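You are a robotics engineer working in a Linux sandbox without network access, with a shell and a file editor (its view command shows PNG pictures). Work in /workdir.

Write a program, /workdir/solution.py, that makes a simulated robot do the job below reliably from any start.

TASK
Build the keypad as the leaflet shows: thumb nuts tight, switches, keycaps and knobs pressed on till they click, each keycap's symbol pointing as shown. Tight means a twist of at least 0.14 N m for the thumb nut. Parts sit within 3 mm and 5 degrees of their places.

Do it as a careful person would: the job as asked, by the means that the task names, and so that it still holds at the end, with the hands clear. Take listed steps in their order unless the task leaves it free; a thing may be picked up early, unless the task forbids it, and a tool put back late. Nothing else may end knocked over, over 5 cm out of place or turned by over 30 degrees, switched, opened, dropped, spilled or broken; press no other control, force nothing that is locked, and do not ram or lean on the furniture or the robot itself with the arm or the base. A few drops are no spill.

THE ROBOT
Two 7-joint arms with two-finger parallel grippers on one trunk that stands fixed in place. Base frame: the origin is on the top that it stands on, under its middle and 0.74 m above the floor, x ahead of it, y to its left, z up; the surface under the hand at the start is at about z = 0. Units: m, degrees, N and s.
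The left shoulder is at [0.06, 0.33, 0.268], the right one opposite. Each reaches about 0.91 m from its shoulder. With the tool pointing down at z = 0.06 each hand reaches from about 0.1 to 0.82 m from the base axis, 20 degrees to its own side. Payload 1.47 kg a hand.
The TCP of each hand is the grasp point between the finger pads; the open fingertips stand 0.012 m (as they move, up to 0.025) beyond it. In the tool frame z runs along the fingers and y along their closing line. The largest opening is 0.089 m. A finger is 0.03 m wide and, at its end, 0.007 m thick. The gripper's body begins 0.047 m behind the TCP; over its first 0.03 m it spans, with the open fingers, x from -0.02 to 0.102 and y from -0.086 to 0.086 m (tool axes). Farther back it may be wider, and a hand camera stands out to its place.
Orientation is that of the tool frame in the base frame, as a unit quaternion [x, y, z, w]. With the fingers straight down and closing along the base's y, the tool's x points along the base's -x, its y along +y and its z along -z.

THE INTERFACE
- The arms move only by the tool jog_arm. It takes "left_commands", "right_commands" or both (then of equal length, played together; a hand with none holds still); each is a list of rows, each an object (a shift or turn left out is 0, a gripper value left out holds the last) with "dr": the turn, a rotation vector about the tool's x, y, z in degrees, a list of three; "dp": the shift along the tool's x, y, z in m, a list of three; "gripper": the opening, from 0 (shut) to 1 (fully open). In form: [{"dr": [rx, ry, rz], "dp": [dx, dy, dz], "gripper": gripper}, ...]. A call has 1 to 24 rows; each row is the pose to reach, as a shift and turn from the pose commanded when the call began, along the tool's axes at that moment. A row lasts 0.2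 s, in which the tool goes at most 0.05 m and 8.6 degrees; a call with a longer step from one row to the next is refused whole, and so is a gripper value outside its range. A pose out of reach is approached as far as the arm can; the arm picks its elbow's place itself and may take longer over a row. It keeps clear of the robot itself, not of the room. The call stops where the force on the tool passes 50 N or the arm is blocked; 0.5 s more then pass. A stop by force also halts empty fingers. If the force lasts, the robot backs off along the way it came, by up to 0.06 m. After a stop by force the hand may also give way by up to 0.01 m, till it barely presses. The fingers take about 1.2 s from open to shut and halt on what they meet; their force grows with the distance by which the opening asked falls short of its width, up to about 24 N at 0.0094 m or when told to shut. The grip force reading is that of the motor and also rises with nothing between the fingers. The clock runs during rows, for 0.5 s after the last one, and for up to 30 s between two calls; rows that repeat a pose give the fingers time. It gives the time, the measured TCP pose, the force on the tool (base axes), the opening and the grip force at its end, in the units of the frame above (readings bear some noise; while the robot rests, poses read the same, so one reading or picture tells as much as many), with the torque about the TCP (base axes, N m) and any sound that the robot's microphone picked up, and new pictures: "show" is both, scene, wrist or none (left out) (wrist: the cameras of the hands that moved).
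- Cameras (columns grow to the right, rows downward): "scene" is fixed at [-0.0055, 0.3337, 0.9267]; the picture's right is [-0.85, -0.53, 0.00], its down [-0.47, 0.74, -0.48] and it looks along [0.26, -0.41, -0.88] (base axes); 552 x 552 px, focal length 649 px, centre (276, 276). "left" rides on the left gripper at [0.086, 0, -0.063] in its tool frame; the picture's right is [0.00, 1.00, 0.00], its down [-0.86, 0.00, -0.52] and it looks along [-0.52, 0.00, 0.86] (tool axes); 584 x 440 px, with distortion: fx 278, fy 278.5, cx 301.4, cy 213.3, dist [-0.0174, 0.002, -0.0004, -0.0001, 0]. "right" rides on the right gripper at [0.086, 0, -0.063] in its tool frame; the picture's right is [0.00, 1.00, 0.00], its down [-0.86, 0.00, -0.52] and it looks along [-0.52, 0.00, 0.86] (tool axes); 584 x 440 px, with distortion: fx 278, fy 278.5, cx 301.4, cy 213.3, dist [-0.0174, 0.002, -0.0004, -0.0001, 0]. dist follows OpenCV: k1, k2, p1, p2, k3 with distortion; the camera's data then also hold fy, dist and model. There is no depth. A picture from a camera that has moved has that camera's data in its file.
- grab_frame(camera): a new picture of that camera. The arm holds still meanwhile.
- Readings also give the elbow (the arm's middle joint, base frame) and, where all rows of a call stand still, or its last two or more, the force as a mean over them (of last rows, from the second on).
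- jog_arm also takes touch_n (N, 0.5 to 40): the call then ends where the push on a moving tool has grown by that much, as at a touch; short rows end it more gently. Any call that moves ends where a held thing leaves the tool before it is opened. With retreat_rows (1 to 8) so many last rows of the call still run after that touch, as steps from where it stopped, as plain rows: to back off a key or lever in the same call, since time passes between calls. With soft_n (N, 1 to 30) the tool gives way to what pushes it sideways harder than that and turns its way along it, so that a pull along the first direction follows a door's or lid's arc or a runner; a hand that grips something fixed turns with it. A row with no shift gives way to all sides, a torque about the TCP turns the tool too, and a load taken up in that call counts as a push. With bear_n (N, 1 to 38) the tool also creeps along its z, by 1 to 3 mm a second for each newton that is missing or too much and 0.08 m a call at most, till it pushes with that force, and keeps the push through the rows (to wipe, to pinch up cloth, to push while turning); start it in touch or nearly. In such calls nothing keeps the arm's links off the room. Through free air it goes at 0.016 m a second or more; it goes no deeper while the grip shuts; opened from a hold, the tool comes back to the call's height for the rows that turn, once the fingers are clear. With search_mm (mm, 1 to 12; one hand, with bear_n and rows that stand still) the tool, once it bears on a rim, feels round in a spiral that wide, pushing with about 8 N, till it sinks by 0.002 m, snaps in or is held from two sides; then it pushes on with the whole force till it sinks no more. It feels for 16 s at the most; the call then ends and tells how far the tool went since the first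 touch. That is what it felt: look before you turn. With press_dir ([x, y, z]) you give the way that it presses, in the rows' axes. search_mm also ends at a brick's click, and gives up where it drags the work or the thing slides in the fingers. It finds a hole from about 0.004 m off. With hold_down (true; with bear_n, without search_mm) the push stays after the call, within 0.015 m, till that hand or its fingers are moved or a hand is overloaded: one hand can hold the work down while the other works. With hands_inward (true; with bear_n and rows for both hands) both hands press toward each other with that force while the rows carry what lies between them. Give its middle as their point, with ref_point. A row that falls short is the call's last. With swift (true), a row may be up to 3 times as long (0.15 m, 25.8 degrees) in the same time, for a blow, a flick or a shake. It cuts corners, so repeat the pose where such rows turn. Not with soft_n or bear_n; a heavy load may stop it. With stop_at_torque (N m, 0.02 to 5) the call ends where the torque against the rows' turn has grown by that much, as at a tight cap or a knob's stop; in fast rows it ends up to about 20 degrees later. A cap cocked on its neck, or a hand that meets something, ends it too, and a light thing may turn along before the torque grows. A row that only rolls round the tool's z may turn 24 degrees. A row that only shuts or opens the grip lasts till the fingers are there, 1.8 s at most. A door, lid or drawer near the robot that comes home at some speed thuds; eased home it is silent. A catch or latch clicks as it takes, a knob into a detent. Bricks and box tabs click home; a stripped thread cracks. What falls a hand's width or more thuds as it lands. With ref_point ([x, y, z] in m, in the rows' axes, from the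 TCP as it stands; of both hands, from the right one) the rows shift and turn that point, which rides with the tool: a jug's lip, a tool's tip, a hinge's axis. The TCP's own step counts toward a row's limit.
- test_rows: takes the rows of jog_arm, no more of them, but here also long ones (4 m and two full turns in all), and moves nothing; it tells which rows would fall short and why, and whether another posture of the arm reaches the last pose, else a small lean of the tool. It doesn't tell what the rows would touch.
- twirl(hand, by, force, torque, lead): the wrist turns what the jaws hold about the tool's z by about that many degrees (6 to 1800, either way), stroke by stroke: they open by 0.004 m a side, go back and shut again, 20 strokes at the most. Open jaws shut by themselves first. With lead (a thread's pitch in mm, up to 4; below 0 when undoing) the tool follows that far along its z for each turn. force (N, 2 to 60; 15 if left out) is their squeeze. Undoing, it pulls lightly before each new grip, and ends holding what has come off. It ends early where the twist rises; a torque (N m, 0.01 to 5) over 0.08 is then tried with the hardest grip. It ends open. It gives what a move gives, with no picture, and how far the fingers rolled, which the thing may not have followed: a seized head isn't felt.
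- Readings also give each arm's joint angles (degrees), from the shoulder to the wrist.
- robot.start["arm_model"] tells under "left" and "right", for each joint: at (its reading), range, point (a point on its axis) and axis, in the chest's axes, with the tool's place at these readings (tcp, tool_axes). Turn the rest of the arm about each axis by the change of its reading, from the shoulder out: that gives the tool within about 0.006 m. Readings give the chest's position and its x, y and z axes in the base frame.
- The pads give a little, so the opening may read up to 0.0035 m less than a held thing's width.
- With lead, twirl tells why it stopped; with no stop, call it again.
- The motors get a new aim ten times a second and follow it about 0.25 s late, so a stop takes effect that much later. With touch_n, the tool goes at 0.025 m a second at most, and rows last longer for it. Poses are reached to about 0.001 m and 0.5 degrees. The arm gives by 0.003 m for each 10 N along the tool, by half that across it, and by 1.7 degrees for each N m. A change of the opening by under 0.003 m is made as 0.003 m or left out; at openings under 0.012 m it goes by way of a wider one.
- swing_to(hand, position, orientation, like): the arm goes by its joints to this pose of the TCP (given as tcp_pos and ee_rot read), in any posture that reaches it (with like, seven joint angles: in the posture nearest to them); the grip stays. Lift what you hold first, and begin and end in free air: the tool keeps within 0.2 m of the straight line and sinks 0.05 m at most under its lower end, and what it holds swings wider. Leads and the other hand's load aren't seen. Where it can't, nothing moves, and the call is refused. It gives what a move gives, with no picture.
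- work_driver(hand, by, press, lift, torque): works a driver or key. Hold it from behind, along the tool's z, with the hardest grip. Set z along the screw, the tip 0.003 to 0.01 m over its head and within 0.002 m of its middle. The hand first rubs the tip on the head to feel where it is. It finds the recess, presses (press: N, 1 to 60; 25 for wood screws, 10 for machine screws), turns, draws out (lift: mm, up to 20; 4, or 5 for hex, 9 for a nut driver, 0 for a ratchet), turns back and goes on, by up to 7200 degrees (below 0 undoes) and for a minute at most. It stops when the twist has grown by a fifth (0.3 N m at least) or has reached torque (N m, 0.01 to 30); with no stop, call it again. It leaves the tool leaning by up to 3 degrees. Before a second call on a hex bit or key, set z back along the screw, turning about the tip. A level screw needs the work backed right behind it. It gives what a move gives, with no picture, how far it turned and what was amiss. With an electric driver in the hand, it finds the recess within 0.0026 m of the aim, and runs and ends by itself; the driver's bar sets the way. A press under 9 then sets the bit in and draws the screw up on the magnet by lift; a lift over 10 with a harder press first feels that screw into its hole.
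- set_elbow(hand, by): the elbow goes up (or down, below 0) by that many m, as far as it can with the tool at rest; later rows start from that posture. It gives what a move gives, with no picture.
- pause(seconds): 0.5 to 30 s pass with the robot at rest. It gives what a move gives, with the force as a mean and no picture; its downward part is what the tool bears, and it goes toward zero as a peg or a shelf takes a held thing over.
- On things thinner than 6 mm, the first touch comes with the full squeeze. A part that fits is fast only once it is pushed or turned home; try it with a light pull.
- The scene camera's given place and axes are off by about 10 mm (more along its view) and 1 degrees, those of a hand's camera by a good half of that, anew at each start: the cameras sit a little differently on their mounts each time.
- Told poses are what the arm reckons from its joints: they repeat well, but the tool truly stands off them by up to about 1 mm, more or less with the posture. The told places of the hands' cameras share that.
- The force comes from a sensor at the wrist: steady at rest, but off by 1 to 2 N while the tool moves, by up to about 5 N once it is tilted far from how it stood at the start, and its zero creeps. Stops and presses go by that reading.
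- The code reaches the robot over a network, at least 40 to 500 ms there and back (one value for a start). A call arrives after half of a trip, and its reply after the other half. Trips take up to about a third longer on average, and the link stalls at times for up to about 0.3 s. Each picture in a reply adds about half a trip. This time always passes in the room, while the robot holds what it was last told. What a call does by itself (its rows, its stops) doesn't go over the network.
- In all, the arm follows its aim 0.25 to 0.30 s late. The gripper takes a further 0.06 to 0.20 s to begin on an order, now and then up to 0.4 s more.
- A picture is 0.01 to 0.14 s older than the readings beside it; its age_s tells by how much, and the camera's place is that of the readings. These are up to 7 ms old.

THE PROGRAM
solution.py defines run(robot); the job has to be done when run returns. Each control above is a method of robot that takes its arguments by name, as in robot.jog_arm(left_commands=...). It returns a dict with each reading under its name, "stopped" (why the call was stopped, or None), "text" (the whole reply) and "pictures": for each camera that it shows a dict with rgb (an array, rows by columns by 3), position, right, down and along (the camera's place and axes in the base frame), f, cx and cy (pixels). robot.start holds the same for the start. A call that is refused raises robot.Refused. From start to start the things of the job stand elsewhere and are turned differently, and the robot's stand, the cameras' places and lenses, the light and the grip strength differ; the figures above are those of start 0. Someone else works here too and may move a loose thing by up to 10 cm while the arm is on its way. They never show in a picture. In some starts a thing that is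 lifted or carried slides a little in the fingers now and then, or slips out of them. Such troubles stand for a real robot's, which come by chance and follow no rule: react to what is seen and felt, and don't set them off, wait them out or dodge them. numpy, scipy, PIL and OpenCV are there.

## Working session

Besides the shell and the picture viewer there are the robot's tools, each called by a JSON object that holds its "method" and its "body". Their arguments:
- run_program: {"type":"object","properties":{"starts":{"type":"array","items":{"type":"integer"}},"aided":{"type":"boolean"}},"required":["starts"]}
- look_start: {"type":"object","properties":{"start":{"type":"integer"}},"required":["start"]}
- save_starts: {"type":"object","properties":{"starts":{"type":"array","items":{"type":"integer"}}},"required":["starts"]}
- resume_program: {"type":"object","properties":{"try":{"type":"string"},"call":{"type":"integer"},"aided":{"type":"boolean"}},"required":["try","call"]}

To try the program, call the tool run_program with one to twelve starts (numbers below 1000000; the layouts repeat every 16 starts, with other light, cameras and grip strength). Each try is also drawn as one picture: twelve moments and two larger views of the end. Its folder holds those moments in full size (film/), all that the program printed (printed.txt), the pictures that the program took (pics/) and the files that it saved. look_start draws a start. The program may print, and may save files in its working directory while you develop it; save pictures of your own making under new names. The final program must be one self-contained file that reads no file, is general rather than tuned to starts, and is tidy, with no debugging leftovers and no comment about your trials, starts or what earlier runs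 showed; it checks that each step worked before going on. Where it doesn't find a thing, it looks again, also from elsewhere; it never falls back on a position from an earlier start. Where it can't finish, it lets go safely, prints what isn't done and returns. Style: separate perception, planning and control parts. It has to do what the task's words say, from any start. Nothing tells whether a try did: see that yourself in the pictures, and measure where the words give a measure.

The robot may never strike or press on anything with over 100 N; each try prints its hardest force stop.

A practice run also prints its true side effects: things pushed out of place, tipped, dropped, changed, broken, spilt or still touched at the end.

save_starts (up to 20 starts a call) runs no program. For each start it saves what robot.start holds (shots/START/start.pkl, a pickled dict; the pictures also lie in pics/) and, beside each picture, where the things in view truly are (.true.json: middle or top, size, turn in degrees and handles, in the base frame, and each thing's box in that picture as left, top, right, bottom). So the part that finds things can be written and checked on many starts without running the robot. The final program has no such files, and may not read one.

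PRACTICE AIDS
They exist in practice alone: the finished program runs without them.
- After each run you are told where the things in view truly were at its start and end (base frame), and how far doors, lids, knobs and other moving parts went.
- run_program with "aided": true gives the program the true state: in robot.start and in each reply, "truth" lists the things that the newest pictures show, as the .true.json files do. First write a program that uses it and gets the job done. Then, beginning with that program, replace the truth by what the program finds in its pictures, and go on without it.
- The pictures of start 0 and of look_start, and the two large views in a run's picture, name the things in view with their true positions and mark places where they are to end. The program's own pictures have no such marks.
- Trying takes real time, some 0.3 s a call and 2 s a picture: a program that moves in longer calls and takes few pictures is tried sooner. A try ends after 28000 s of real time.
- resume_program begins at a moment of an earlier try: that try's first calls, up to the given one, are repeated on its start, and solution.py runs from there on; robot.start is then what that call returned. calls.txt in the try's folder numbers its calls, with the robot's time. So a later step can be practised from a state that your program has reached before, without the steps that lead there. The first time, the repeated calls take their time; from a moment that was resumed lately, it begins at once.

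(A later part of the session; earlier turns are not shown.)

```bash
cd /workdir && cat src/a_geometry.py src/b_models.py
```

```text
"""Builds the six-key shortcut keypad with a two-armed robot.

The file has five parts: geometry and part models, perception, planning,
control, and the job that ties them together. Lengths are in metres and angles
in degrees; part models are written in millimetres. Poses are 4 x 4 matrices.
"""

import itertools

import cv2
import numpy as np
from scipy.spatial.transform import Rotation

MM = 0.001
HANDS = ("left", "right")


# ==========================================================================
# Geometry
# ==========================================================================

def make_pose(rotation=np.eye(3), position=(0, 0, 0)):
    pose = np.eye(4)
    pose[:3, :3], pose[:3, 3] = rotation, position
    return pose


def shift(x=0.0, y=0.0, z=0.0):
    return make_pose(position=(x, y, z))


def turn(axis, degrees):
    return make_pose(Rotation.from_euler(axis, degrees, degrees=True).as_matrix())


def flat_pose(x, y, z, yaw):
    return shift(x, y, z) @ turn("z", yaw)


def invert(pose):
    return make_pose(pose[:3, :3].T, -pose[:3, :3].T @ pose[:3, 3])


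def transform(pose, points):
    return np.asarray(points) @ pose[:3, :3].T + pose[:3, 3]


def small_pose(vector):
    """The pose given by a shift and a rotation vector in radians."""
    return make_pose(Rotation.from_rotvec(vector[3:]).as_matrix(), vector[:3])


def rotation_vector(pose):
    return Rotation.from_matrix(pose[:3, :3]).as_rotvec(degrees=True)


def yaw_of(pose):
    return np.degrees(np.arctan2(pose[1, 0], pose[0, 0]))


def tilt_of(pose):
    return np.degrees(np.arccos(min(1.0, abs(pose[2, 2]))))


def wrap(angle, period=360.0):
    return (angle + period / 2) % period - period / 2


def gap(pose, other):
    """The horizontal distance between two poses."""
    return np.linalg.norm(pose[:2, 3] - other[:2, 3])


def unit(vectors):
    return vectors / np.maximum(np.linalg.norm(vectors, axis=-1, keepdims=True), 1e-12)


def rectangle(half_x, half_y, x=0.0, y=0.0):
    return np.array([(1, -1), (1, 1), (-1, 1), (-1, -1)]) * (half_x, half_y) + (x, y)


def circle(radius, x=0.0, y=0.0, corners=24):
    angles = np.arange(corners) * 2 * np.pi / corners
    return radius * np.stack([np.cos(angles), np.sin(angles)], 1) + (x, y)


def cross(arm_x, half_y, half_x, arm_y):
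    """The outline of two crossed bars, one along x and one along y."""
    half = [(arm_x, -half_y), (arm_x, half_y), (half_x, half_y), (half_x, arm_y),
            (-half_x, arm_y), (-half_x, half_y)]
    return np.concatenate([half, np.negative(half)])


def lift_ring(outline, z):
    return np.column_stack([outline, np.full(len(outline), z)]) * MM


class Solid:
    """A convex body between two outlines that run counter-clockwise."""

    def __init__(self, low, z_low, high, z_high):
        self.low, self.high = lift_ring(low, z_low), lift_ring(high, z_high)
        self.sides = unit(np.cross(np.roll(self.low, -1, 0) - self.low, self.high - self.low))
        self.normals = np.vstack([self.sides, (0, 0, -1), (0, 0, 1)])
        self.offsets = np.r_[np.sum(self.sides * self.low, 1), -z_low * MM, z_high * MM]
        self.corners = np.vstack([self.low, self.high])

    def depth(self, points):
        """How far the points lie inside (below 0: about how far outside)."""
        return np.min(self.offsets - points @ self.normals.T, axis=-1)

    def hides(self, points, eye, margin):
        near = points @ self.normals.T - self.offsets - margin
        far = eye @ self.normals.T - self.offsets - margin
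        crossing = near / np.where(near == far, 1e-12, near - far)
        enter = np.where(near > 0, np.where(far < 0, crossing, 2.0), 0.0).max(1)
        leave = np.where((far > 0) & (near <= 0), crossing, 1.0).min(1)
        return enter < leave


class Shape:
    """A part as solids and as sample points on the edges that a camera can see."""

    def __init__(self, spacing):
        self.spacing = spacing * MM
        self.solids = []
        self.edges = np.zeros((0, 16))

    def line(self, start, end, face_a=(0, 0, 1), face_b=(0, 0, 1), weight=1.0,
             outline_only=False, ridge=False):
        length = np.linalg.norm(end - start)
        count = max(1, int(length / self.spacing))
        along = (np.arange(count)[:, None] + 0.5) / count
        common = np.r_[(end - start) / length, face_a, face_b, length / count, weight,
                       outline_only, ridge]
        rows = np.hstack([start + along * (end - start), np.tile(common, (count, 1))])
        self.edges = np.vstack([self.edges, rows])

    def mark(self, outline, z, **style):
        """An outline on a face that looks up."""
        ring = lift_ring(outline, z)
        for start, end in zip(ring, np.roll(ring, -1, 0)):
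            self.line(start, end, **style)

    def body(self, low, z_low, z_high, high=None, foot=0.5, top=1.0, sides=1.0):
        """A solid; foot, top and sides weigh its lower, upper and rising edges."""
        solid = Solid(low, z_low, low if high is None else high, z_high)
        self.solids.append(solid)
        count = len(low)
        for i, normal in enumerate(solid.sides):
            j = (i + 1) % count
            if foot:
                self.line(solid.low[i], solid.low[j], normal, normal, foot)
            if top:
                self.line(solid.high[i], solid.high[j], normal, (0, 0, 1), top)
            if sides:
                self.line(solid.low[j], solid.high[j], normal, solid.sides[j], sides,
                          outline_only=count > 4)

    def facing(self, eye):
        """The edge samples that the part itself doesn't hide from an eye in its frame."""
        rays = eye - self.edges[:, :3]
        sees_a = np.sum(rays * self.edges[:, 6:9], 1) > 0
        sees_b = np.sum(rays * self.edges[:, 9:12], 1) > 0
        edges = self.edges[np.where(self.edges[:, 14] > 0, sees_a ^ sees_b, sees_a | sees_b)]
        for solid in self.solids:
            edges = edges[~solid.hides(edges[:, :3], eye, -0.05 * MM)]
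        return edges

    def corners(self):
        return np.vstack([solid.corners for solid in self.solids])


# ==========================================================================
# Models of the parts and of the hand
# ==========================================================================
# Each part's frame lies under its middle. The keypad's x runs to the right
# (toward the knobs) and its y to the back (away from the orange stripe).

CASE_TOP, BOARD_TOP, PLATE_FOOT, PLATE_TOP = 20, 22, 24, 27
STUDS = ((-84, 0), (84, 0))
SHAFTS = ((44, 16), (44, -16))
KEYS = tuple((x, y) for y in (18, -18) for x in (-52, -24, 4))

# The symbols, each drawn pointing as the leaflet's view from above shows it.
ARROW = np.array([(-4.5, -1.4), (0.2, -1.4), (0.2, -3.9), (5.2, 0), (0.2, 3.9), (0.2, 1.4),
                  (-4.5, 1.4)])
SYMBOLS = {
    "red": -ARROW,
    "green": ARROW,
    "yellow": np.array([(0, -4.8), (2.5, 0), (2.5, 4.5), (-2.5, 4.5), (-2.5, 0)]),
    "white": np.array([(-3.0, -4.2), (4.8, 0), (-3.0, 4.2)]),
    "blue": ARROW[:, ::-1] * (-1, 1),
    "purple": np.array([(-3.0, -4.9), (-0.9, -4.9), (-0.9, -0.4), (5.2, 2.1), (-3.0, 4.9)]),
}
CAP_COLOURS = tuple(SYMBOLS)


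def case_shape():
    shape = Shape(2)
    shape.body(rectangle(98, 31), 0.5, CASE_TOP, foot=0.3, sides=0.5)
    shape.mark(cross(40.5, 13.5, 11.9, 25.9), CASE_TOP)
    for x, y in STUDS:
        shape.body(circle(2.5, x, y, 16), CASE_TOP, 33.7, foot=0, top=0.3)
    return shape


def add_encoders(shape, z):
    for x, y in SHAFTS:
        shape.body(rectangle(5.5, 5.5, x, y), z + 2, z + 7.1, foot=0, top=0.5, sides=0)
        shape.body(circle(3, x, y, 16), z + 7.1, z + 18.2, foot=0, top=0.3, sides=0.5)


def board_shape():
    shape = Shape(2)
    shape.body(rectangle(94.9, 28.95), 0, 2, foot=0, sides=0, top=0.6)
    add_encoders(shape, 0)
    for x, y in KEYS:
        shape.mark(rectangle(7, 7, x, y), 2, ridge=True)
    for x, y in STUDS:
        shape.mark(circle(3, x, y, 12), 2)
    for x, y in itertools.product((-70, -10, 68), (-24, 24)):
        shape.mark(circle(2.5, x, y, 12), 4)
    shape.mark(rectangle(5.1, 5.1, 24, 0), 2.4)
    return shape


def plate_shape():
    shape = Shape(2)
    shape.body(rectangle(95.05, 29.05), 0, 3, foot=0, sides=0)
    for x, y in KEYS + SHAFTS:
        shape.mark(rectangle(7, 7, x, y), 3)
    for x, y in STUDS:
        shape.mark(circle(2.8, x, y, 12), 3)
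    return shape


def weight_shape():
    shape = Shape(2)
    shape.body(rectangle(39.9, 12.95), 0.5, 8.3)
    return shape


def round_shape(radius, height):
    shape = Shape(1)
    shape.body(circle(radius, corners=32), 0.5, height)
    return shape


def switch_shape():
    shape = Shape(1)
    shape.body(rectangle(6.5, 6.5), 0.5, 5, top=0)
    shape.body(rectangle(7.85, 7.85), 5, 5.4, foot=0.3, top=0.3, sides=0)
    shape.body(rectangle(7.4, 7.4), 5.4, 11.2, rectangle(6.5, 6.5), foot=0)
    shape.mark(cross(2, 0.7, 0.7, 2), 15.15)
    return shape


def cap_shape(symbol=None):
    shape = Shape(1)
    shape.body(rectangle(8.9, 8.9), 0.5, 4, top=0.2)
    shape.body(rectangle(8.9, 8.9), 4, 10.6, rectangle(7.55, 7.55), foot=0)
    if symbol is not None:
        shape.mark(symbol, 11)
    return shape


SHAPES = {"case": case_shape(), "board": board_shape(), "plate": plate_shape(),
          "weight": weight_shape(), "nut": round_shape(10.4, 12.1),
          "knob": round_shape(9.15, 15.9), "switch": switch_shape(), "cap": cap_shape()}
SHAPES.update({colour: cap_shape(symbol) for colour, symbol in SYMBOLS.items()})

FULL_OPENING = 0.089
CAMERA_MOUNT = make_pose(
    np.array([(0, 1, 0), (-0.8559, 0, -0.5171), (-0.5171, 0, 0.8559)]).T, (0.086, 0, -0.063))


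def tip_reach(opening):
    """How far the fingertips stand beyond the TCP; they swing on links of 55 mm."""
    return -0.0298 + np.sqrt(0.055 ** 2 - (opening / 2 - 0.009) ** 2)


def finger_solids(opening):
    """The fingers and their links in the tool frame."""
    tip, pad = tip_reach(opening) / MM, opening / 2 / MM
    solids = []
    for side in (1, -1):
        solids.append(Solid(rectangle(16, 7, 0, side * (pad + 7)), tip - 42,
                            rectangle(16, 4, 0, side * (pad + 4)), tip - 1.5))
        solids.append(Solid(rectangle(19, 28, 0, side * (pad + 28)), tip - 80,
                            rectangle(19, 9, 0, side * (pad + 11)), tip - 37))
    return solids


def finger_outline():
    """The outline of the open fingers as the hand's camera sees it, in the tool frame."""
    lines = np.array([
        [(-14.07, 44.32, 6.19), (-14.23, 44.39, -23.51)],
        [(10.45, 44.24, 10.18), (-7.90, 44.28, 10.20)],
        [(15.72, 52.35, 9.57), (15.35, 47.96, 10.17)],
        [(16.72, 50.86, -2.56), (16.75, 50.80, 8.03)],
        [(8.49, 58.06, -27.43), (9.02, 57.54, -6.60)],
        [(14.13, 57.16, -28.97), (14.28, 53.45, -28.15)]]) * MM
    shape = Shape(1)
    for start, end in lines:
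        shape.line(start, end, (0, 0, -1), (0, 0, -1))
        shape.line(end * (1, -1, 1), start * (1, -1, 1), (0, 0, -1), (0, 0, -1))
    return shape
```

```bash
cd /workdir && cat src/c_views.py src/f_control.py
```

```text
# ==========================================================================
# Perception: pictures, and fitting models to their edges
# ==========================================================================

def sample(image, pixels, interpolation=cv2.INTER_LINEAR):
    """The image's values at pixels of any array shape."""
    flat = pixels.reshape(-1, 2).astype(np.float32)
    padded = np.resize(flat, (-(-len(flat) // 1024) * 1024, 2)) if len(flat) else np.zeros((1024, 2))
    values = cv2.remap(image, padded.reshape(-1, 1024, 2).astype(np.float32), None, interpolation)
    return values.reshape(len(padded), -1)[:len(flat)].reshape(pixels.shape[:-1] + image.shape[2:])


def gradients(image, blur):
    smooth = cv2.GaussianBlur(image, (0, 0), blur)
    return cv2.Scharr(smooth, -1, 1, 0, scale=1 / 32), cv2.Scharr(smooth, -1, 0, 1, scale=1 / 32)


def direction_field(gx, gy, floor):
    """Edge directions as doubled-angle vectors whose length saturates at 1."""
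    xx, yy, xy = (np.mean(a * b, axis=2) for a, b in ((gx, gx), (gy, gy), (gx, gy)))
    return np.dstack([xx - yy, 2 * xy]) / (xx + yy + floor ** 2)[..., None]


class Lens:
    """What is known of one hand's camera."""

    def __init__(self):
        self.mount = CAMERA_MOUNT.copy()
        self.white = np.ones(3, np.float32)


class View:
    """One picture of a hand's camera, with the pose of the tool that took it."""

    EDGE_FLOOR = 2.5

    def __init__(self, picture, lens, tool, opening):
        self.picture, self.lens, self.tool, self.opening = picture, lens, tool, opening
        self.rgb = picture["rgb"].astype(np.float32)
        self.size = np.array(self.rgb.shape[1::-1])
        self.focal = np.array([picture["f"], picture.get("fy", picture["f"])])
        self.centre = np.array([picture["cx"], picture["cy"]])
        self.distortion = np.array(picture.get("dist", np.zeros(5)), float)
        self.lifted = 255 * (self.rgb / 255) ** 0.8
        self.gx, self.gy = gradients(self.lifted, 0.6)
        self.blockers = [(solid, tool) for solid in finger_solids(opening)]

    @property
    def camera(self):
        return self.tool @ self.lens.mount

    @property
    def eye(self):
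        return self.camera[:3, 3]

    def to_pixels(self, local):
        """Pixels of points that are given in the camera's frame."""
        x, y = (local[..., i] / np.maximum(local[..., 2], 1e-4) for i in (0, 1))
        k1, k2, p1, p2, k3 = self.distortion[:5]
        r2 = np.minimum(x * x + y * y, 4.0)
        radial = 1 + r2 * (k1 + r2 * (k2 + r2 * k3))
        inside = r2 < 4.0
        bent = np.stack([x * radial + inside * (2 * p1 * x * y + p2 * (r2 + 2 * x * x)),
                         y * radial + inside * (p1 * (r2 + 2 * y * y) + 2 * p2 * x * y)], -1)
        return bent * self.focal + self.centre

    def project(self, points):
        return self.to_pixels(transform(invert(self.camera), points))

    def rays(self, pixels):
        matrix = np.array([(self.focal[0], 0, self.centre[0]), (0, self.focal[1], self.centre[1]),
                           (0, 0, 1)])
        flat = cv2.undistortPoints(np.reshape(pixels, (-1, 1, 2)).astype(float), matrix,
                                   self.distortion)[:, 0]
        return unit(np.column_stack([flat, np.ones(len(flat))]) @ self.camera[:3, :3].T)

    def hide_behind(self, shape, pose):
        self.blockers += [(solid, pose) for solid in shape.solids]

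    def sees(self, points, blockers=(), margin=0.8 * MM):
        """Which points lie in the picture and aren't hidden."""
        pixels = self.project(points)
        seen = np.all((pixels > 4) & (pixels < self.size - 5), axis=1)
        for solid, pose in itertools.chain(self.blockers, blockers):
            back = invert(pose)
            seen[seen] = ~solid.hides(transform(back, points[seen]), transform(back, self.eye),
                                      margin)
        return seen

    def colours(self, points):
        """White-balanced colours at points of the room."""
        return sample(self.rgb, self.project(points)) / self.lens.white


class Outline:
    """The edges of a shape at a pose, as one view should show them."""

    def __init__(self, view, shape, pose, blockers=()):
        edges = shape.facing(transform(invert(pose), view.eye))
        edges = edges[view.sees(transform(pose, edges[:, :3]), blockers)]
        self.view, self.local = view, edges[:, :3]
        self.points = transform(pose, self.local)
        self.pixels = view.project(self.points)
        step = view.project(self.points + 1e-4 * edges[:, 3:6] @ pose[:3, :3].T) - self.pixels
        self.tangents = unit(step)
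        self.normals = self.tangents[:, ::-1] * (1, -1)
        length = np.linalg.norm(step, axis=1) * edges[:, 12] / 1e-4
        self.weights = edges[:, 13] * np.minimum(length / 2, 1)
        self.ridge = edges[:, 15] > 0

    def measure(self, reach):
        """The way from each sample to the picture's nearest edge, and that edge's clarity."""
        steps = np.arange(-reach - 1.5, reach + 1.6, 0.5)
        line = self.pixels[:, None] + steps[None, :, None] * self.normals[:, None]
        pixels = np.stack([line + side * self.tangents[:, None] for side in (-0.7, 0.7)])
        gx, gy = (sample(g, pixels, cv2.INTER_CUBIC).mean(0) for g in (self.view.gx, self.view.gy))
        across = gx * self.normals[:, None, :1] + gy * self.normals[:, None, 1:]
        along = gx * self.tangents[:, None, :1] + gy * self.tangents[:, None, 1:]
        light = across.mean(2)
        strength = np.where(self.ridge[:, None], np.maximum(light[:, :-4] - light[:, 4:], 0),
                            np.sqrt(np.mean(across ** 2, 2))[:, 2:-2])
        steps = steps[2:-2]
        inner = strength[:, 1:-1]
        peaks = (inner >= strength[:, :-2]) & (inner > strength[:, 2:])
        merit = peaks * inner * np.exp(-0.5 * (steps[1:-1] / (0.6 * reach)) ** 2)
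        rows, best = np.arange(len(merit)), merit.argmax(1) + 1
        before, peak, after = (strength[rows, best + i] for i in (-1, 0, 1))
        bend = np.minimum(before - 2 * peak + after, -1e-6)
        offsets = steps[best] + 0.25 * np.clip((before - after) / bend, -1, 1)
        askew = np.mean(along[rows, best + 2] ** 2, 1)
        clarity = (merit.max(1) > 0) * peak ** 2 / (peak ** 2 + 2 * askew + View.EDGE_FLOOR ** 2)
        return offsets, clarity

    def slopes(self, pivot):
        """How each sample moves along its normal as the shape shifts or turns about pivot."""
        local = transform(invert(self.view.camera), self.points)
        flat = self.normals * self.view.focal
        slope = np.column_stack([flat, -np.sum(flat * local[:, :2], 1) / local[:, 2]])
        slope = slope / local[:, 2:] @ self.view.camera[:3, :3].T
        return np.hstack([slope, np.cross(self.points - pivot, slope)])


def play(xy=20.0, z=0.0, tilt=0.0, yaw=20.0):
    """How far a fit may stray from its first guess: millimetres and degrees."""
    return np.maximum(np.r_[xy * MM, xy * MM, z * MM, np.radians([tilt, tilt, yaw])], 1e-7)


def refine(shape, pose, views, freedom, reaches=(4, 3, 2, 1.5, 1.5), blockers=(), guess=None):
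    """Moves the pose till the shape's edges lie on those in the views."""
    guess = pose if guess is None else guess
    prior = 0.3 / freedom ** 2
    for reach in reaches:
        strayed = np.r_[pose[:3, 3] - guess[:3, 3],
                        np.radians(rotation_vector(pose @ invert(guess)))]
        normal, pull = np.diag(prior), -prior * strayed
        for view in views:
            outline = Outline(view, shape, pose, blockers)
            offsets, clarity = outline.measure(reach)
            weights = outline.weights * clarity / (1 + (offsets / (0.3 * reach)) ** 2)
            slopes = outline.slopes(pose[:3, 3])
            normal = normal + slopes.T @ (slopes * weights[:, None])
            pull = pull + slopes.T @ (weights * offsets)
        step = small_pose(np.linalg.solve(normal, pull))
        pose = make_pose(step[:3, :3] @ pose[:3, :3], pose[:3, 3] + step[:3, 3])
    return pose


def support(shape, pose, views, blockers=(), slack=0.9, least=8.0):
    """The share of the shape's visible edges that the views bear out."""
    found = total = 0.0
    for view in views:
        outline = Outline(view, shape, pose, blockers)
        offsets, clarity = outline.measure(slack + 0.6)
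        found += np.sum(outline.weights * clarity * (np.abs(offsets) < slack))
        total += np.sum(outline.weights)
    return found / max(total, least)


def search(shape, pose, views, moves, blur=1.0, blockers=(), keep=1):
    """The best of the poses that the moves (shifts in the room) lead to, with their scores."""
    scores, total = np.zeros(len(moves)), 1e-6
    for view in views:
        outline = Outline(view, shape, pose, blockers)
        used = np.flatnonzero(~outline.ridge)
        used = used[::max(1, len(used) // 120)]
        nx, ny = outline.normals[used].T
        wanted = np.stack([nx * nx - ny * ny, 2 * nx * ny], 1) * outline.weights[used, None]
        field = cv2.GaussianBlur(direction_field(view.gx, view.gy, View.EDGE_FLOOR), (0, 0), blur)
        pixels = view.project(outline.points[used] + moves[:, None])
        scores += np.sum(sample(field, pixels) * wanted, axis=(1, 2))
        total += outline.weights[used].sum()
    return [(scores[i] / total, shift(*moves[i]) @ pose) for i in np.argsort(-scores)[:keep]]


def grid(reach, step, z_reach=0.0):
    """Shifts on a grid, for search(); in millimetres."""
    flat = np.arange(-(reach // step), reach // step + 1) * step
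    rising = np.arange(-(z_reach // step), z_reach // step + 1) * step
    return np.array(list(itertools.product(flat, flat, rising))) * MM


def calibrate_mount(views):
    """Finds how a camera sits on its hand from where its pictures show the open fingers."""
    lens, shape = views[0].lens, finger_outline()
    lens.mount = CAMERA_MOUNT.copy()
    mean = View(dict(views[0].picture, rgb=np.mean([view.rgb for view in views], 0)), lens,
                np.eye(4), FULL_OPENING)
    mean.blockers = []
    outline = Outline(mean, shape, np.eye(4))
    moves = grid(20, 2, 20)
    pixels = mean.project(outline.points[::2] + moves[:, None])
    gx, gy = (sample(g.mean(2), pixels) for g in gradients(mean.lifted, 2.5))
    outward = -gx * outline.normals[::2, 0] - gy * outline.normals[::2, 1]
    pose = shift(*moves[np.argmax(np.tanh(outward / 6).sum(1))])
    pose = refine(shape, pose, [mean], play(20, 20, 1, 1), (6, 5, 4, 3, 2, 1.5, 1.5, 1.5))
    quality = support(shape, pose, [mean])
    lens.mount = invert(pose) @ CAMERA_MOUNT
    return quality


# ==========================================================================
# Control
# ==========================================================================

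SHOULDERS = {"left": np.array([0.06, 0.33]), "right": np.array([0.06, -0.33])}
FINGERS_DOWN = make_pose(np.diag([-1.0, 1.0, -1.0]))
ROW_SHIFT, ROW_TURN, CALL_ROWS = 0.045, 7.8, 24


def tool_pose(position, yaw, pitch=0.0):
    """The tool with its fingers down; at yaw 0 they close along y and the camera is at -x."""
    return flat_pose(*position, yaw) @ turn("y", -pitch) @ FINGERS_DOWN


def heading(tool):
    return np.degrees(np.arctan2(-tool[0, 1], tool[1, 1]))


def bearing(hand, pose):
    """The direction and distance of a pose from a hand's shoulder."""
    x, y = pose[:2, 3] - SHOULDERS[hand]
    return np.degrees(np.arctan2(y, x)), np.hypot(x, y)


def straight_path(start, end, step=ROW_SHIFT):
    motion = invert(start) @ end
    vector = np.r_[motion[:3, 3], np.radians(rotation_vector(motion))]
    count = int(np.ceil(max(np.linalg.norm(vector[:3]) / step,
                            np.degrees(np.linalg.norm(vector[3:])) / ROW_TURN, 1e-6)))
    return [start @ small_pose(vector * i / count) for i in range(1, count + 1)]


def arc_path(hand, start, end):
    """A way round the shoulder on which the wrist stays within its range."""
    def coordinates(pose):
        direction, distance = bearing(hand, pose)
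        lean = rotation_vector(turn("z", -heading(pose)) @ pose @ FINGERS_DOWN)
        return np.r_[direction, distance, pose[2, 3], (heading(pose) - direction) % 360, lean]

    def pose_at(direction, distance, z, wrist, *lean):
        angle = np.radians(direction)
        x, y = SHOULDERS[hand] + distance * np.array([np.cos(angle), np.sin(angle)])
        return (flat_pose(x, y, z, direction + wrist)
                @ small_pose(np.r_[0, 0, 0, np.radians(lean)]) @ FINGERS_DOWN)

    first, last = coordinates(start), coordinates(end)
    change = last - first
    length = np.linalg.norm([np.radians(change[0]) * max(first[1], last[1]), *change[1:3]])
    angle = np.linalg.norm([change[0] + change[3], *change[4:]])
    count = int(np.ceil(max(length / ROW_SHIFT, angle / ROW_TURN, abs(change[3]) / 12, 1e-6)))
    return [pose_at(*(first + change * i / count)) for i in range(1, count + 1)]


class Arm:
    """One arm: it keeps track of the commanded pose, from which the robot counts its rows."""

    def __init__(self, robot, hand):
        self.robot, self.hand, self.lens = robot, hand, Lens()
        self.reply = robot.start
        self.aim, self.aim_samples = self.pose, 1

    def reading(self, name):
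        return self.reply[f"{self.hand}_{name}"]

    @property
    def pose(self):
        return make_pose(Rotation.from_quat(self.reading("ee_rot")).as_matrix(),
                         self.reading("tcp_pos"))

    @property
    def opening(self):
        return self.reading("grip_width")

    @property
    def force(self):
        return np.array(self.reading("wrist_force"))

    def rows(self, path, opening=None):
        steps = [invert(self.aim) @ pose for pose in path]
        grip = {} if opening is None else {"gripper": float(np.clip(opening / FULL_OPENING, 0, 1))}
        return {f"{self.hand}_commands": [
            dict(dp=step[:3, 3].tolist(), dr=rotation_vector(step).tolist(), **grip)
            for step in steps]}

    def reaches(self, path):
        reply = self.robot.test_rows(**self.rows(path))
        return "every row is in reach" in reply["text"]

    def follow(self, path, opening=None, **options):
        """Runs along the path; tells whether its end was reached without a stop."""
        for first in range(0, len(path), CALL_ROWS):
            stretch = path[first:first + CALL_ROWS]
            self.reply = self.robot.jog_arm(**self.rows(stretch, opening), **options)
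            error = invert(stretch[-1]) @ self.pose
            if self.reply["stopped"] or np.linalg.norm(error[:3, 3]) > 4 * MM:
                self.aim, self.aim_samples = self.pose, 1
                return False
            self.aim_samples = min(self.aim_samples + 1, 8)
            error = np.r_[error[:3, 3], np.radians(rotation_vector(error))]
            self.aim = stretch[-1] @ small_pose(error / self.aim_samples)
        return True

    def move(self, target, opening=None, step=ROW_SHIFT, **options):
        return self.follow(straight_path(self.aim, target, step), opening, **options)

    def travel(self, target, opening=None):
        return self.follow(arc_path(self.hand, self.aim, target), opening)

    def grip(self, opening):
        self.follow([self.aim], opening)

    def look(self):
        picture = self.robot.grab_frame(camera=self.hand)["pictures"][self.hand]
        return View(picture, self.lens, self.pose, self.opening)
```

```bash
cd /workdir && cat exp/dev.py exp/mk.sh exp/lib.py exp/vw.py exp/show.py exp/m10.py; ls runs
```

```text
# ---------------------------------------------------------------- development only
import pickle, os, time
np.set_printoptions(suppress=True, linewidth=200, precision=2)
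KIND={'keypad case':'case','switch plate':'plate','circuit board':'board','brass weight':'weight','key switch':'switch','thumb nut':'nut','dial knob':'knob'}
class Spy:
    """logs calls"""
    def __init__(s, robot):
        s.r=robot; s.start=robot.start; s.Refused=robot.Refused; s.n=0; s.truth=robot.start.get('truth'); s.verbose=False
    def __getattr__(s, name):
        f=getattr(s.r,name)
        def call(**kw):
            r=f(**kw); s.n+=1
            if r.get('truth'): s.truth=r['truth']
            return r
        return call
def say(a,tag=''):
    L=a.reply; e=a.pose@invert(a.aim)
    extra=[l for l in L['text'].split('\n') if not l.startswith(('left_','right_','chest','t:','left joints','right joints'))]
    print(f'[{a.robot.n}]',tag,a.hand[0],'t',L['t'],'p',a.pose[:3,3]*1e3,'e',(a.pose[:3,3]-a.aim[:3,3])*1e3,rotation_vector(e),'F',a.force,'T',a.reading('torque'),'w',a.opening,a.reading('finger_force'),[x[:400] for x in extra])
def pp(p): return np.r_[p[:3,3]*1e3,rotation_vector(p@turn('z',-yaw_of(p)))[:2],yaw_of(p)]
def draw(v,items,scale=3):
    im=cv2.resize((255*(v.rgb[:,:,::-1]/255.)**0.7).astype(np.uint8),None,fx=scale,fy=scale,interpolation=cv2.INTER_CUBIC)
    for shape,pose in items:
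        o=Outline(v,shape,pose); off,cl=o.measure(1.5)
        for u,a,c in zip(o.pixels,off,cl): cv2.circle(im,tuple(np.round((u+0.5)*scale-0.5).astype(int)),1 if scale>2 else 0,(0,255,0) if abs(a)<0.9 and c>0.4 else (0,0,255),-1)
    return im
_k=[0]
def snap(v,items,name,scale=2):
    _k[0]+=1; cv2.imwrite(f'd{_k[0]:02d}_{name}.jpg',draw(v,items,scale),[1,92])
def truth_of(robot,kind):
    return [t for t in robot.truth if KIND.get(t['name'],t['name'].split()[0])==kind]
def look_pose(target,dist,yaw,ang=31):
    T=tool_pose((0,0,0),yaw); along=T[:3,:3]@np.array([-np.sin(np.radians(ang)),0,np.cos(np.radians(ang))])
    return tool_pose(np.array(target)-dist*along-T[:3,:3]@np.array([0.086,0,-0.063]),yaw)
def checkpoint(robot,arms,name,**kw):
    pickle.dump(dict(arms={h:(a.aim,a.aim_samples,a.lens.mount,a.lens.white) for h,a in arms.items()},**kw),open(f'ck_{name}.pkl','wb')); print('CHECKPOINT',name,'call',robot.n)
def restore(arms,path):
    d=pickle.load(open('/workdir/runs/'+path,'rb'))
    for h,a in arms.items(): a.aim,a.aim_samples,a.lens.mount,a.lens.white=d['arms'][h]
    return d
def fit(kind,pose,v,fr,tag='',shape=None):
    sh=shape or SHAPES[kind]; p=refine(sh,pose,[v],fr); print('   fit',kind,tag,'d',pp(invert(pose)@p),'sup %.2f'%support(sh,p,[v])); return p
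def top_shape():
    shape=Shape(2)
    shape.body(rectangle(98,31),0.5,CASE_TOP,foot=0.3,sides=0.5,top=0.5)
    shape.body(rectangle(95.05,29.05),PLATE_FOOT,PLATE_TOP,foot=0,sides=0)
    for x,y in KEYS+SHAFTS: shape.mark(rectangle(7,7,x,y),PLATE_TOP)
    return shape
def pick(a,kind,pose,z_tip,width,yaw,pitch=0,zc=0.008):
    s_,c_=abs(np.sin(np.radians(pitch))),np.cos(np.radians(pitch)); d=(zc-z_tip-0.015*s_)/c_
    G=lambda p: tool_pose((*p[:2,3],zc),yaw_of(p)+yaw,pitch)@shift(z=d-tip_reach(width))
    fr=play(5,0,0,0 if kind in('nut','knob') else 5)
    a.travel(shift(z=0.06)@G(pose)); a.grip(width+0.014); v=a.look(); pose=fit(kind,pose,v,fr)
    a.move(shift(z=0.02)@G(pose)); v=a.look(); pose=fit(kind,pose,v,fr)
    a.move(G(pose),touch_n=4); say(a,'down'); a.grip(0); say(a,'grip'); v=a.look(); pose=fit(kind,pose,v,fr); held=invert(a.pose)@pose
    snap(v,[(SHAPES[kind],pose)],kind+'_grip',3)
    a.move(shift(z=0.06)@a.aim); say(a,'lift')
    return held
VIEWLOG=[]
_look=Arm.look
def _logged_look(self):
    v=_look(self); v.index=len(VIEWLOG)
    pickle.dump(dict(pic=v.picture,hand=self.hand,tool=v.tool,opening=v.opening,mount=self.lens.mount,truth=self.robot.truth,n=self.robot.n),open(f'view{v.index:03d}.pkl','wb')); VIEWLOG.append(0)
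    return v
Arm.look=_logged_look
def brief(a,tag=''):
    L=a.reply; extra=[l.replace("the force on the tool changed by as much as was asked; the commanded pose now lies on the row's line, as far along as the tool got",'touch') for l in L['text'].split('\n') if not l.startswith(('left_','right_','chest','t:','left joints','right joints'))]
    print(f'[{a.robot.n}]',tag,a.hand[0],'t',L['t'],'p',a.pose[:3,3]*1e3,'F',a.force,'w',a.opening,[x[:300] for x in extra])
#!/bin/bash
cd /workdir; cat src/[a-f]_*.py exp/dev.py "$@" > solution.py; python3 -m py_compile solution.py
import sys,pickle,glob,time; sys.path.insert(0,'/workdir/exp')
for f in sorted(glob.glob('/workdir/src/[a-z]_*.py')): exec(compile(open(f).read(),f,'exec'))
from mont import *
np.set_printoptions(suppress=True,linewidth=200,precision=2)
def draw(v,items,scale=3,box=None,col=None):
    im=cv2.resize((255*(v.rgb[:,:,::-1]/255.)**0.7).astype(np.uint8),None,fx=scale,fy=scale,interpolation=cv2.INTER_CUBIC); U=[]
    for shape,pose in items:
        o=Outline(v,shape,pose); off,cl=o.measure(1.5)
        if len(off): U.append(o.pixels)
        for u,a,c in zip(o.pixels,off,cl): cv2.circle(im,tuple(np.round((u+0.5)*scale-0.5).astype(int)),1 if scale>2 else 0,(0,255,0) if abs(a)<0.9 and c>0.4 else (0,0,255),-1)
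    if box:
        c=((U[0].min(0)+U[0].max(0))/2*scale) if U else np.array(im.shape[1::-1])/2; im=cv2.getRectSubPix(im,box,tuple(map(float,c)))
    return im
def load_views(run):
    L=pickle.load(open(f'/workdir/runs/{run}/log.pkl','rb')); lens={h:Lens() for h in HANDS}; V=[]
    for d in L:
        if d['hand'] in HANDS:
            v=View(d['pic'],lens[d['hand']],make_pose(d['R'],d['p']),d['w']); v.hand=d['hand']; v.name=d['name']; V.append(v)
    return L,V,lens
KIND={'keypad case':'case','switch plate':'plate','circuit board':'board','brass weight':'weight','key switch':'switch','thumb nut':'nut','dial knob':'knob'}
def truths(L):
    T={}
    for d in L:
        for t in d['truth'] or []:
            k=KIND.get(t['name'],t['name'].split()[0] if 'keycap' in t['name'] else None)
            if k: T[k,tuple(t['centre'])]=dict(t,kind=k)
    return list(T.values())
SURVEYS=['004_start0']+['006_start%d'%s for s in (1,2,3,5,6,9,11,13,14,15)]
import sys,glob,cv2,pickle; sys.path.insert(0,'/workdir/exp')
from mont import *
# vw.py run cols scale crop idx...
run=sorted(glob.glob(f'/workdir/runs/{sys.argv[1]}*'))[-1]; cols=int(sys.argv[2]); S=float(sys.argv[3]); c=[int(x) for x in sys.argv[4].split(',')] if sys.argv[4]!='-' else [0,0,584,440]; ims=[]
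idx=[]
for a in sys.argv[5:]:
    idx+=list(range(int(a.split('-')[0]),int(a.split('-')[1])+1)) if '-' in a else [int(a)]
for i in idx:
    try: d=pickle.load(open(f'{run}/view{i:03d}.pkl','rb'))
    except FileNotFoundError: continue
    im=d['pic']['rgb'] if 'rgb' in d['pic'] else cv2.imdecode(d['png'],1)
    im=(255*(im[c[1]:c[3],c[0]:c[2],::-1]/255.)**0.7).astype(np.uint8); im=cv2.resize(im,None,fx=S,fy=S,interpolation=cv2.INTER_CUBIC if S>=1 else cv2.INTER_AREA); cv2.putText(im,f"{i} n{d['n']}",(4,16),0,0.55,(0,255,255),1); ims.append(im)
mont(ims,min(cols,len(ims)),'/workdir/v/a.png')
import sys,glob,cv2; sys.path.insert(0,'/workdir/exp')
from mont import *
# show.py run cols width pattern...
run=sorted(glob.glob(f'/workdir/runs/{sys.argv[1]}*'))[-1]; cols=int(sys.argv[2]); W=int(sys.argv[3]); ims=[]
for p in sys.argv[4:]:
    crop=None
    if ':' in p: p,c=p.split(':'); crop=[float(x) for x in c.split(',')]
    for f in sorted(glob.glob(f'{run}/{p}*')):
        if not f.endswith(('.png','.jpg')): continue
        im=cv2.imread(f)
        if crop: h,w=im.shape[:2]; im=im[int(crop[1]*h):int(crop[3]*h),int(crop[0]*w):int(crop[2]*w)]
        im=cv2.resize(im,None,fx=W/im.shape[1],fy=W/im.shape[1],interpolation=cv2.INTER_AREA if W<im.shape[1] else cv2.INTER_CUBIC); cv2.putText(im,f.split('/')[-1][:-4],(4,16),0,0.55,(0,255,255),1); ims.append(im)
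mont(ims,min(cols,len(ims)),'/workdir/v/a.png')
def run(robot):
    robot=Spy(robot); arms={h:Arm(robot,h) for h in HANDS}; a=arms['left']; r=arms['right']
    r.travel(tool_pose((0.3,-0.5,0.3),240)); V=[]
    for p,yaw in [((0.36,0.25,0.22),30),((0.24,0.14,0.22),100),((0.22,0.22,0.24),180)]:
        a.travel(tool_pose(p,yaw)); V.append(a.look())
    print('cal',calibrate_mount(V))
    def near(name,p): 
        T=[t for t in robot.truth if name in t['name'] and np.hypot(t['centre'][0]-p[0],t['centre'][1]-p[1])<0.05]; return T[0] if T else None
    def photos(p,yaw,tag):
        a.grip(0.089)
        for pitch,d,tip in ((0,0.01,0.022),(22,0.055,0.006)):
            T=tool_pose((0,0,0),yaw,pitch); tipp=T[:3,:3]@[0.015,0,0.012]; cam=T[:3,:3]@[0.086,0,-0.063]
            f=np.array([np.cos(np.radians(yaw)),np.sin(np.radians(yaw)),0])
            pos=np.array([p[0],p[1],0])-f*d-cam*[1,1,0]; pos[2]=tip-tipp[2]
            a.travel(shift(z=0.05)@tool_pose(pos,yaw,pitch)); a.move(tool_pose(pos,yaw,pitch),touch_n=3); v=a.look(); print(tag,'view',v.index,near(tag.split()[0],p)); a.move(shift(z=0.06)@a.aim)
    spots=[(0.375,0.195),(0.33,0.22),(0.285,0.245),(0.25,0.29)]
    J=lambda: print('    J',a.reading('joint angles'))
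    for (name,p,yaw,w,hc),spot in zip([('switch',(0.264,0.062),92,0.0156,0.0075),('keycap',(0.366,-0.213),115,0.018,0.006),('nut',(0.197,-0.084),100,0.022,0.007),('knob',(0.139,-0.117),150,0.02,0.008)],spots):
        for k in range(3):
            a.grip(w+0.014); pitch,pitch2=((0,0),(14,-64),(14,-64))[k]; u=0 if k==0 else -0.007; v0=0.003 if k==0 else 0.0005
            G=lambda p,yaw,pitch,z: tool_pose((*p,z),yaw,pitch)@shift(-u,0,v0-tip_reach(w))
            a.travel(shift(z=0.07)@G(p,yaw,pitch,hc)); a.move(G(p,yaw,pitch,hc),touch_n=3); brief(a,'at'); a.grip(0); brief(a,'grip'); a.move(shift(z=0.07)@a.aim)
            a.travel(G(spot,60,pitch2,0.07)); a.move(G(spot,60,pitch2,0.003),step=0.004,touch_n=2); brief(a,'down'); J(); a.grip(w+0.014); a.move(shift(z=0.07)@a.aim)
            a.travel(tool_pose((*spot,0.1),60)); a.look(); t=near(name,spot); print(k,t); J()
            p=t['centre'][:2] if t else spot; yaw=60; hc=t['centre'][2] if t else 0.008
            photos(p,60,name+' %d'%k)
002_start0
003_start0
004_start0
005_start7
006_start1
006_start11
006_start13
006_start14
006_start15
006_start2
006_start3
006_start5
006_start6
006_start9
007_start7
008_start7
009_start7
010_start10
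011_start10
012_start10
013_start10
014_start10
015_start10
016_start10
017_start10
018_start10
019_start10
020_start10
```

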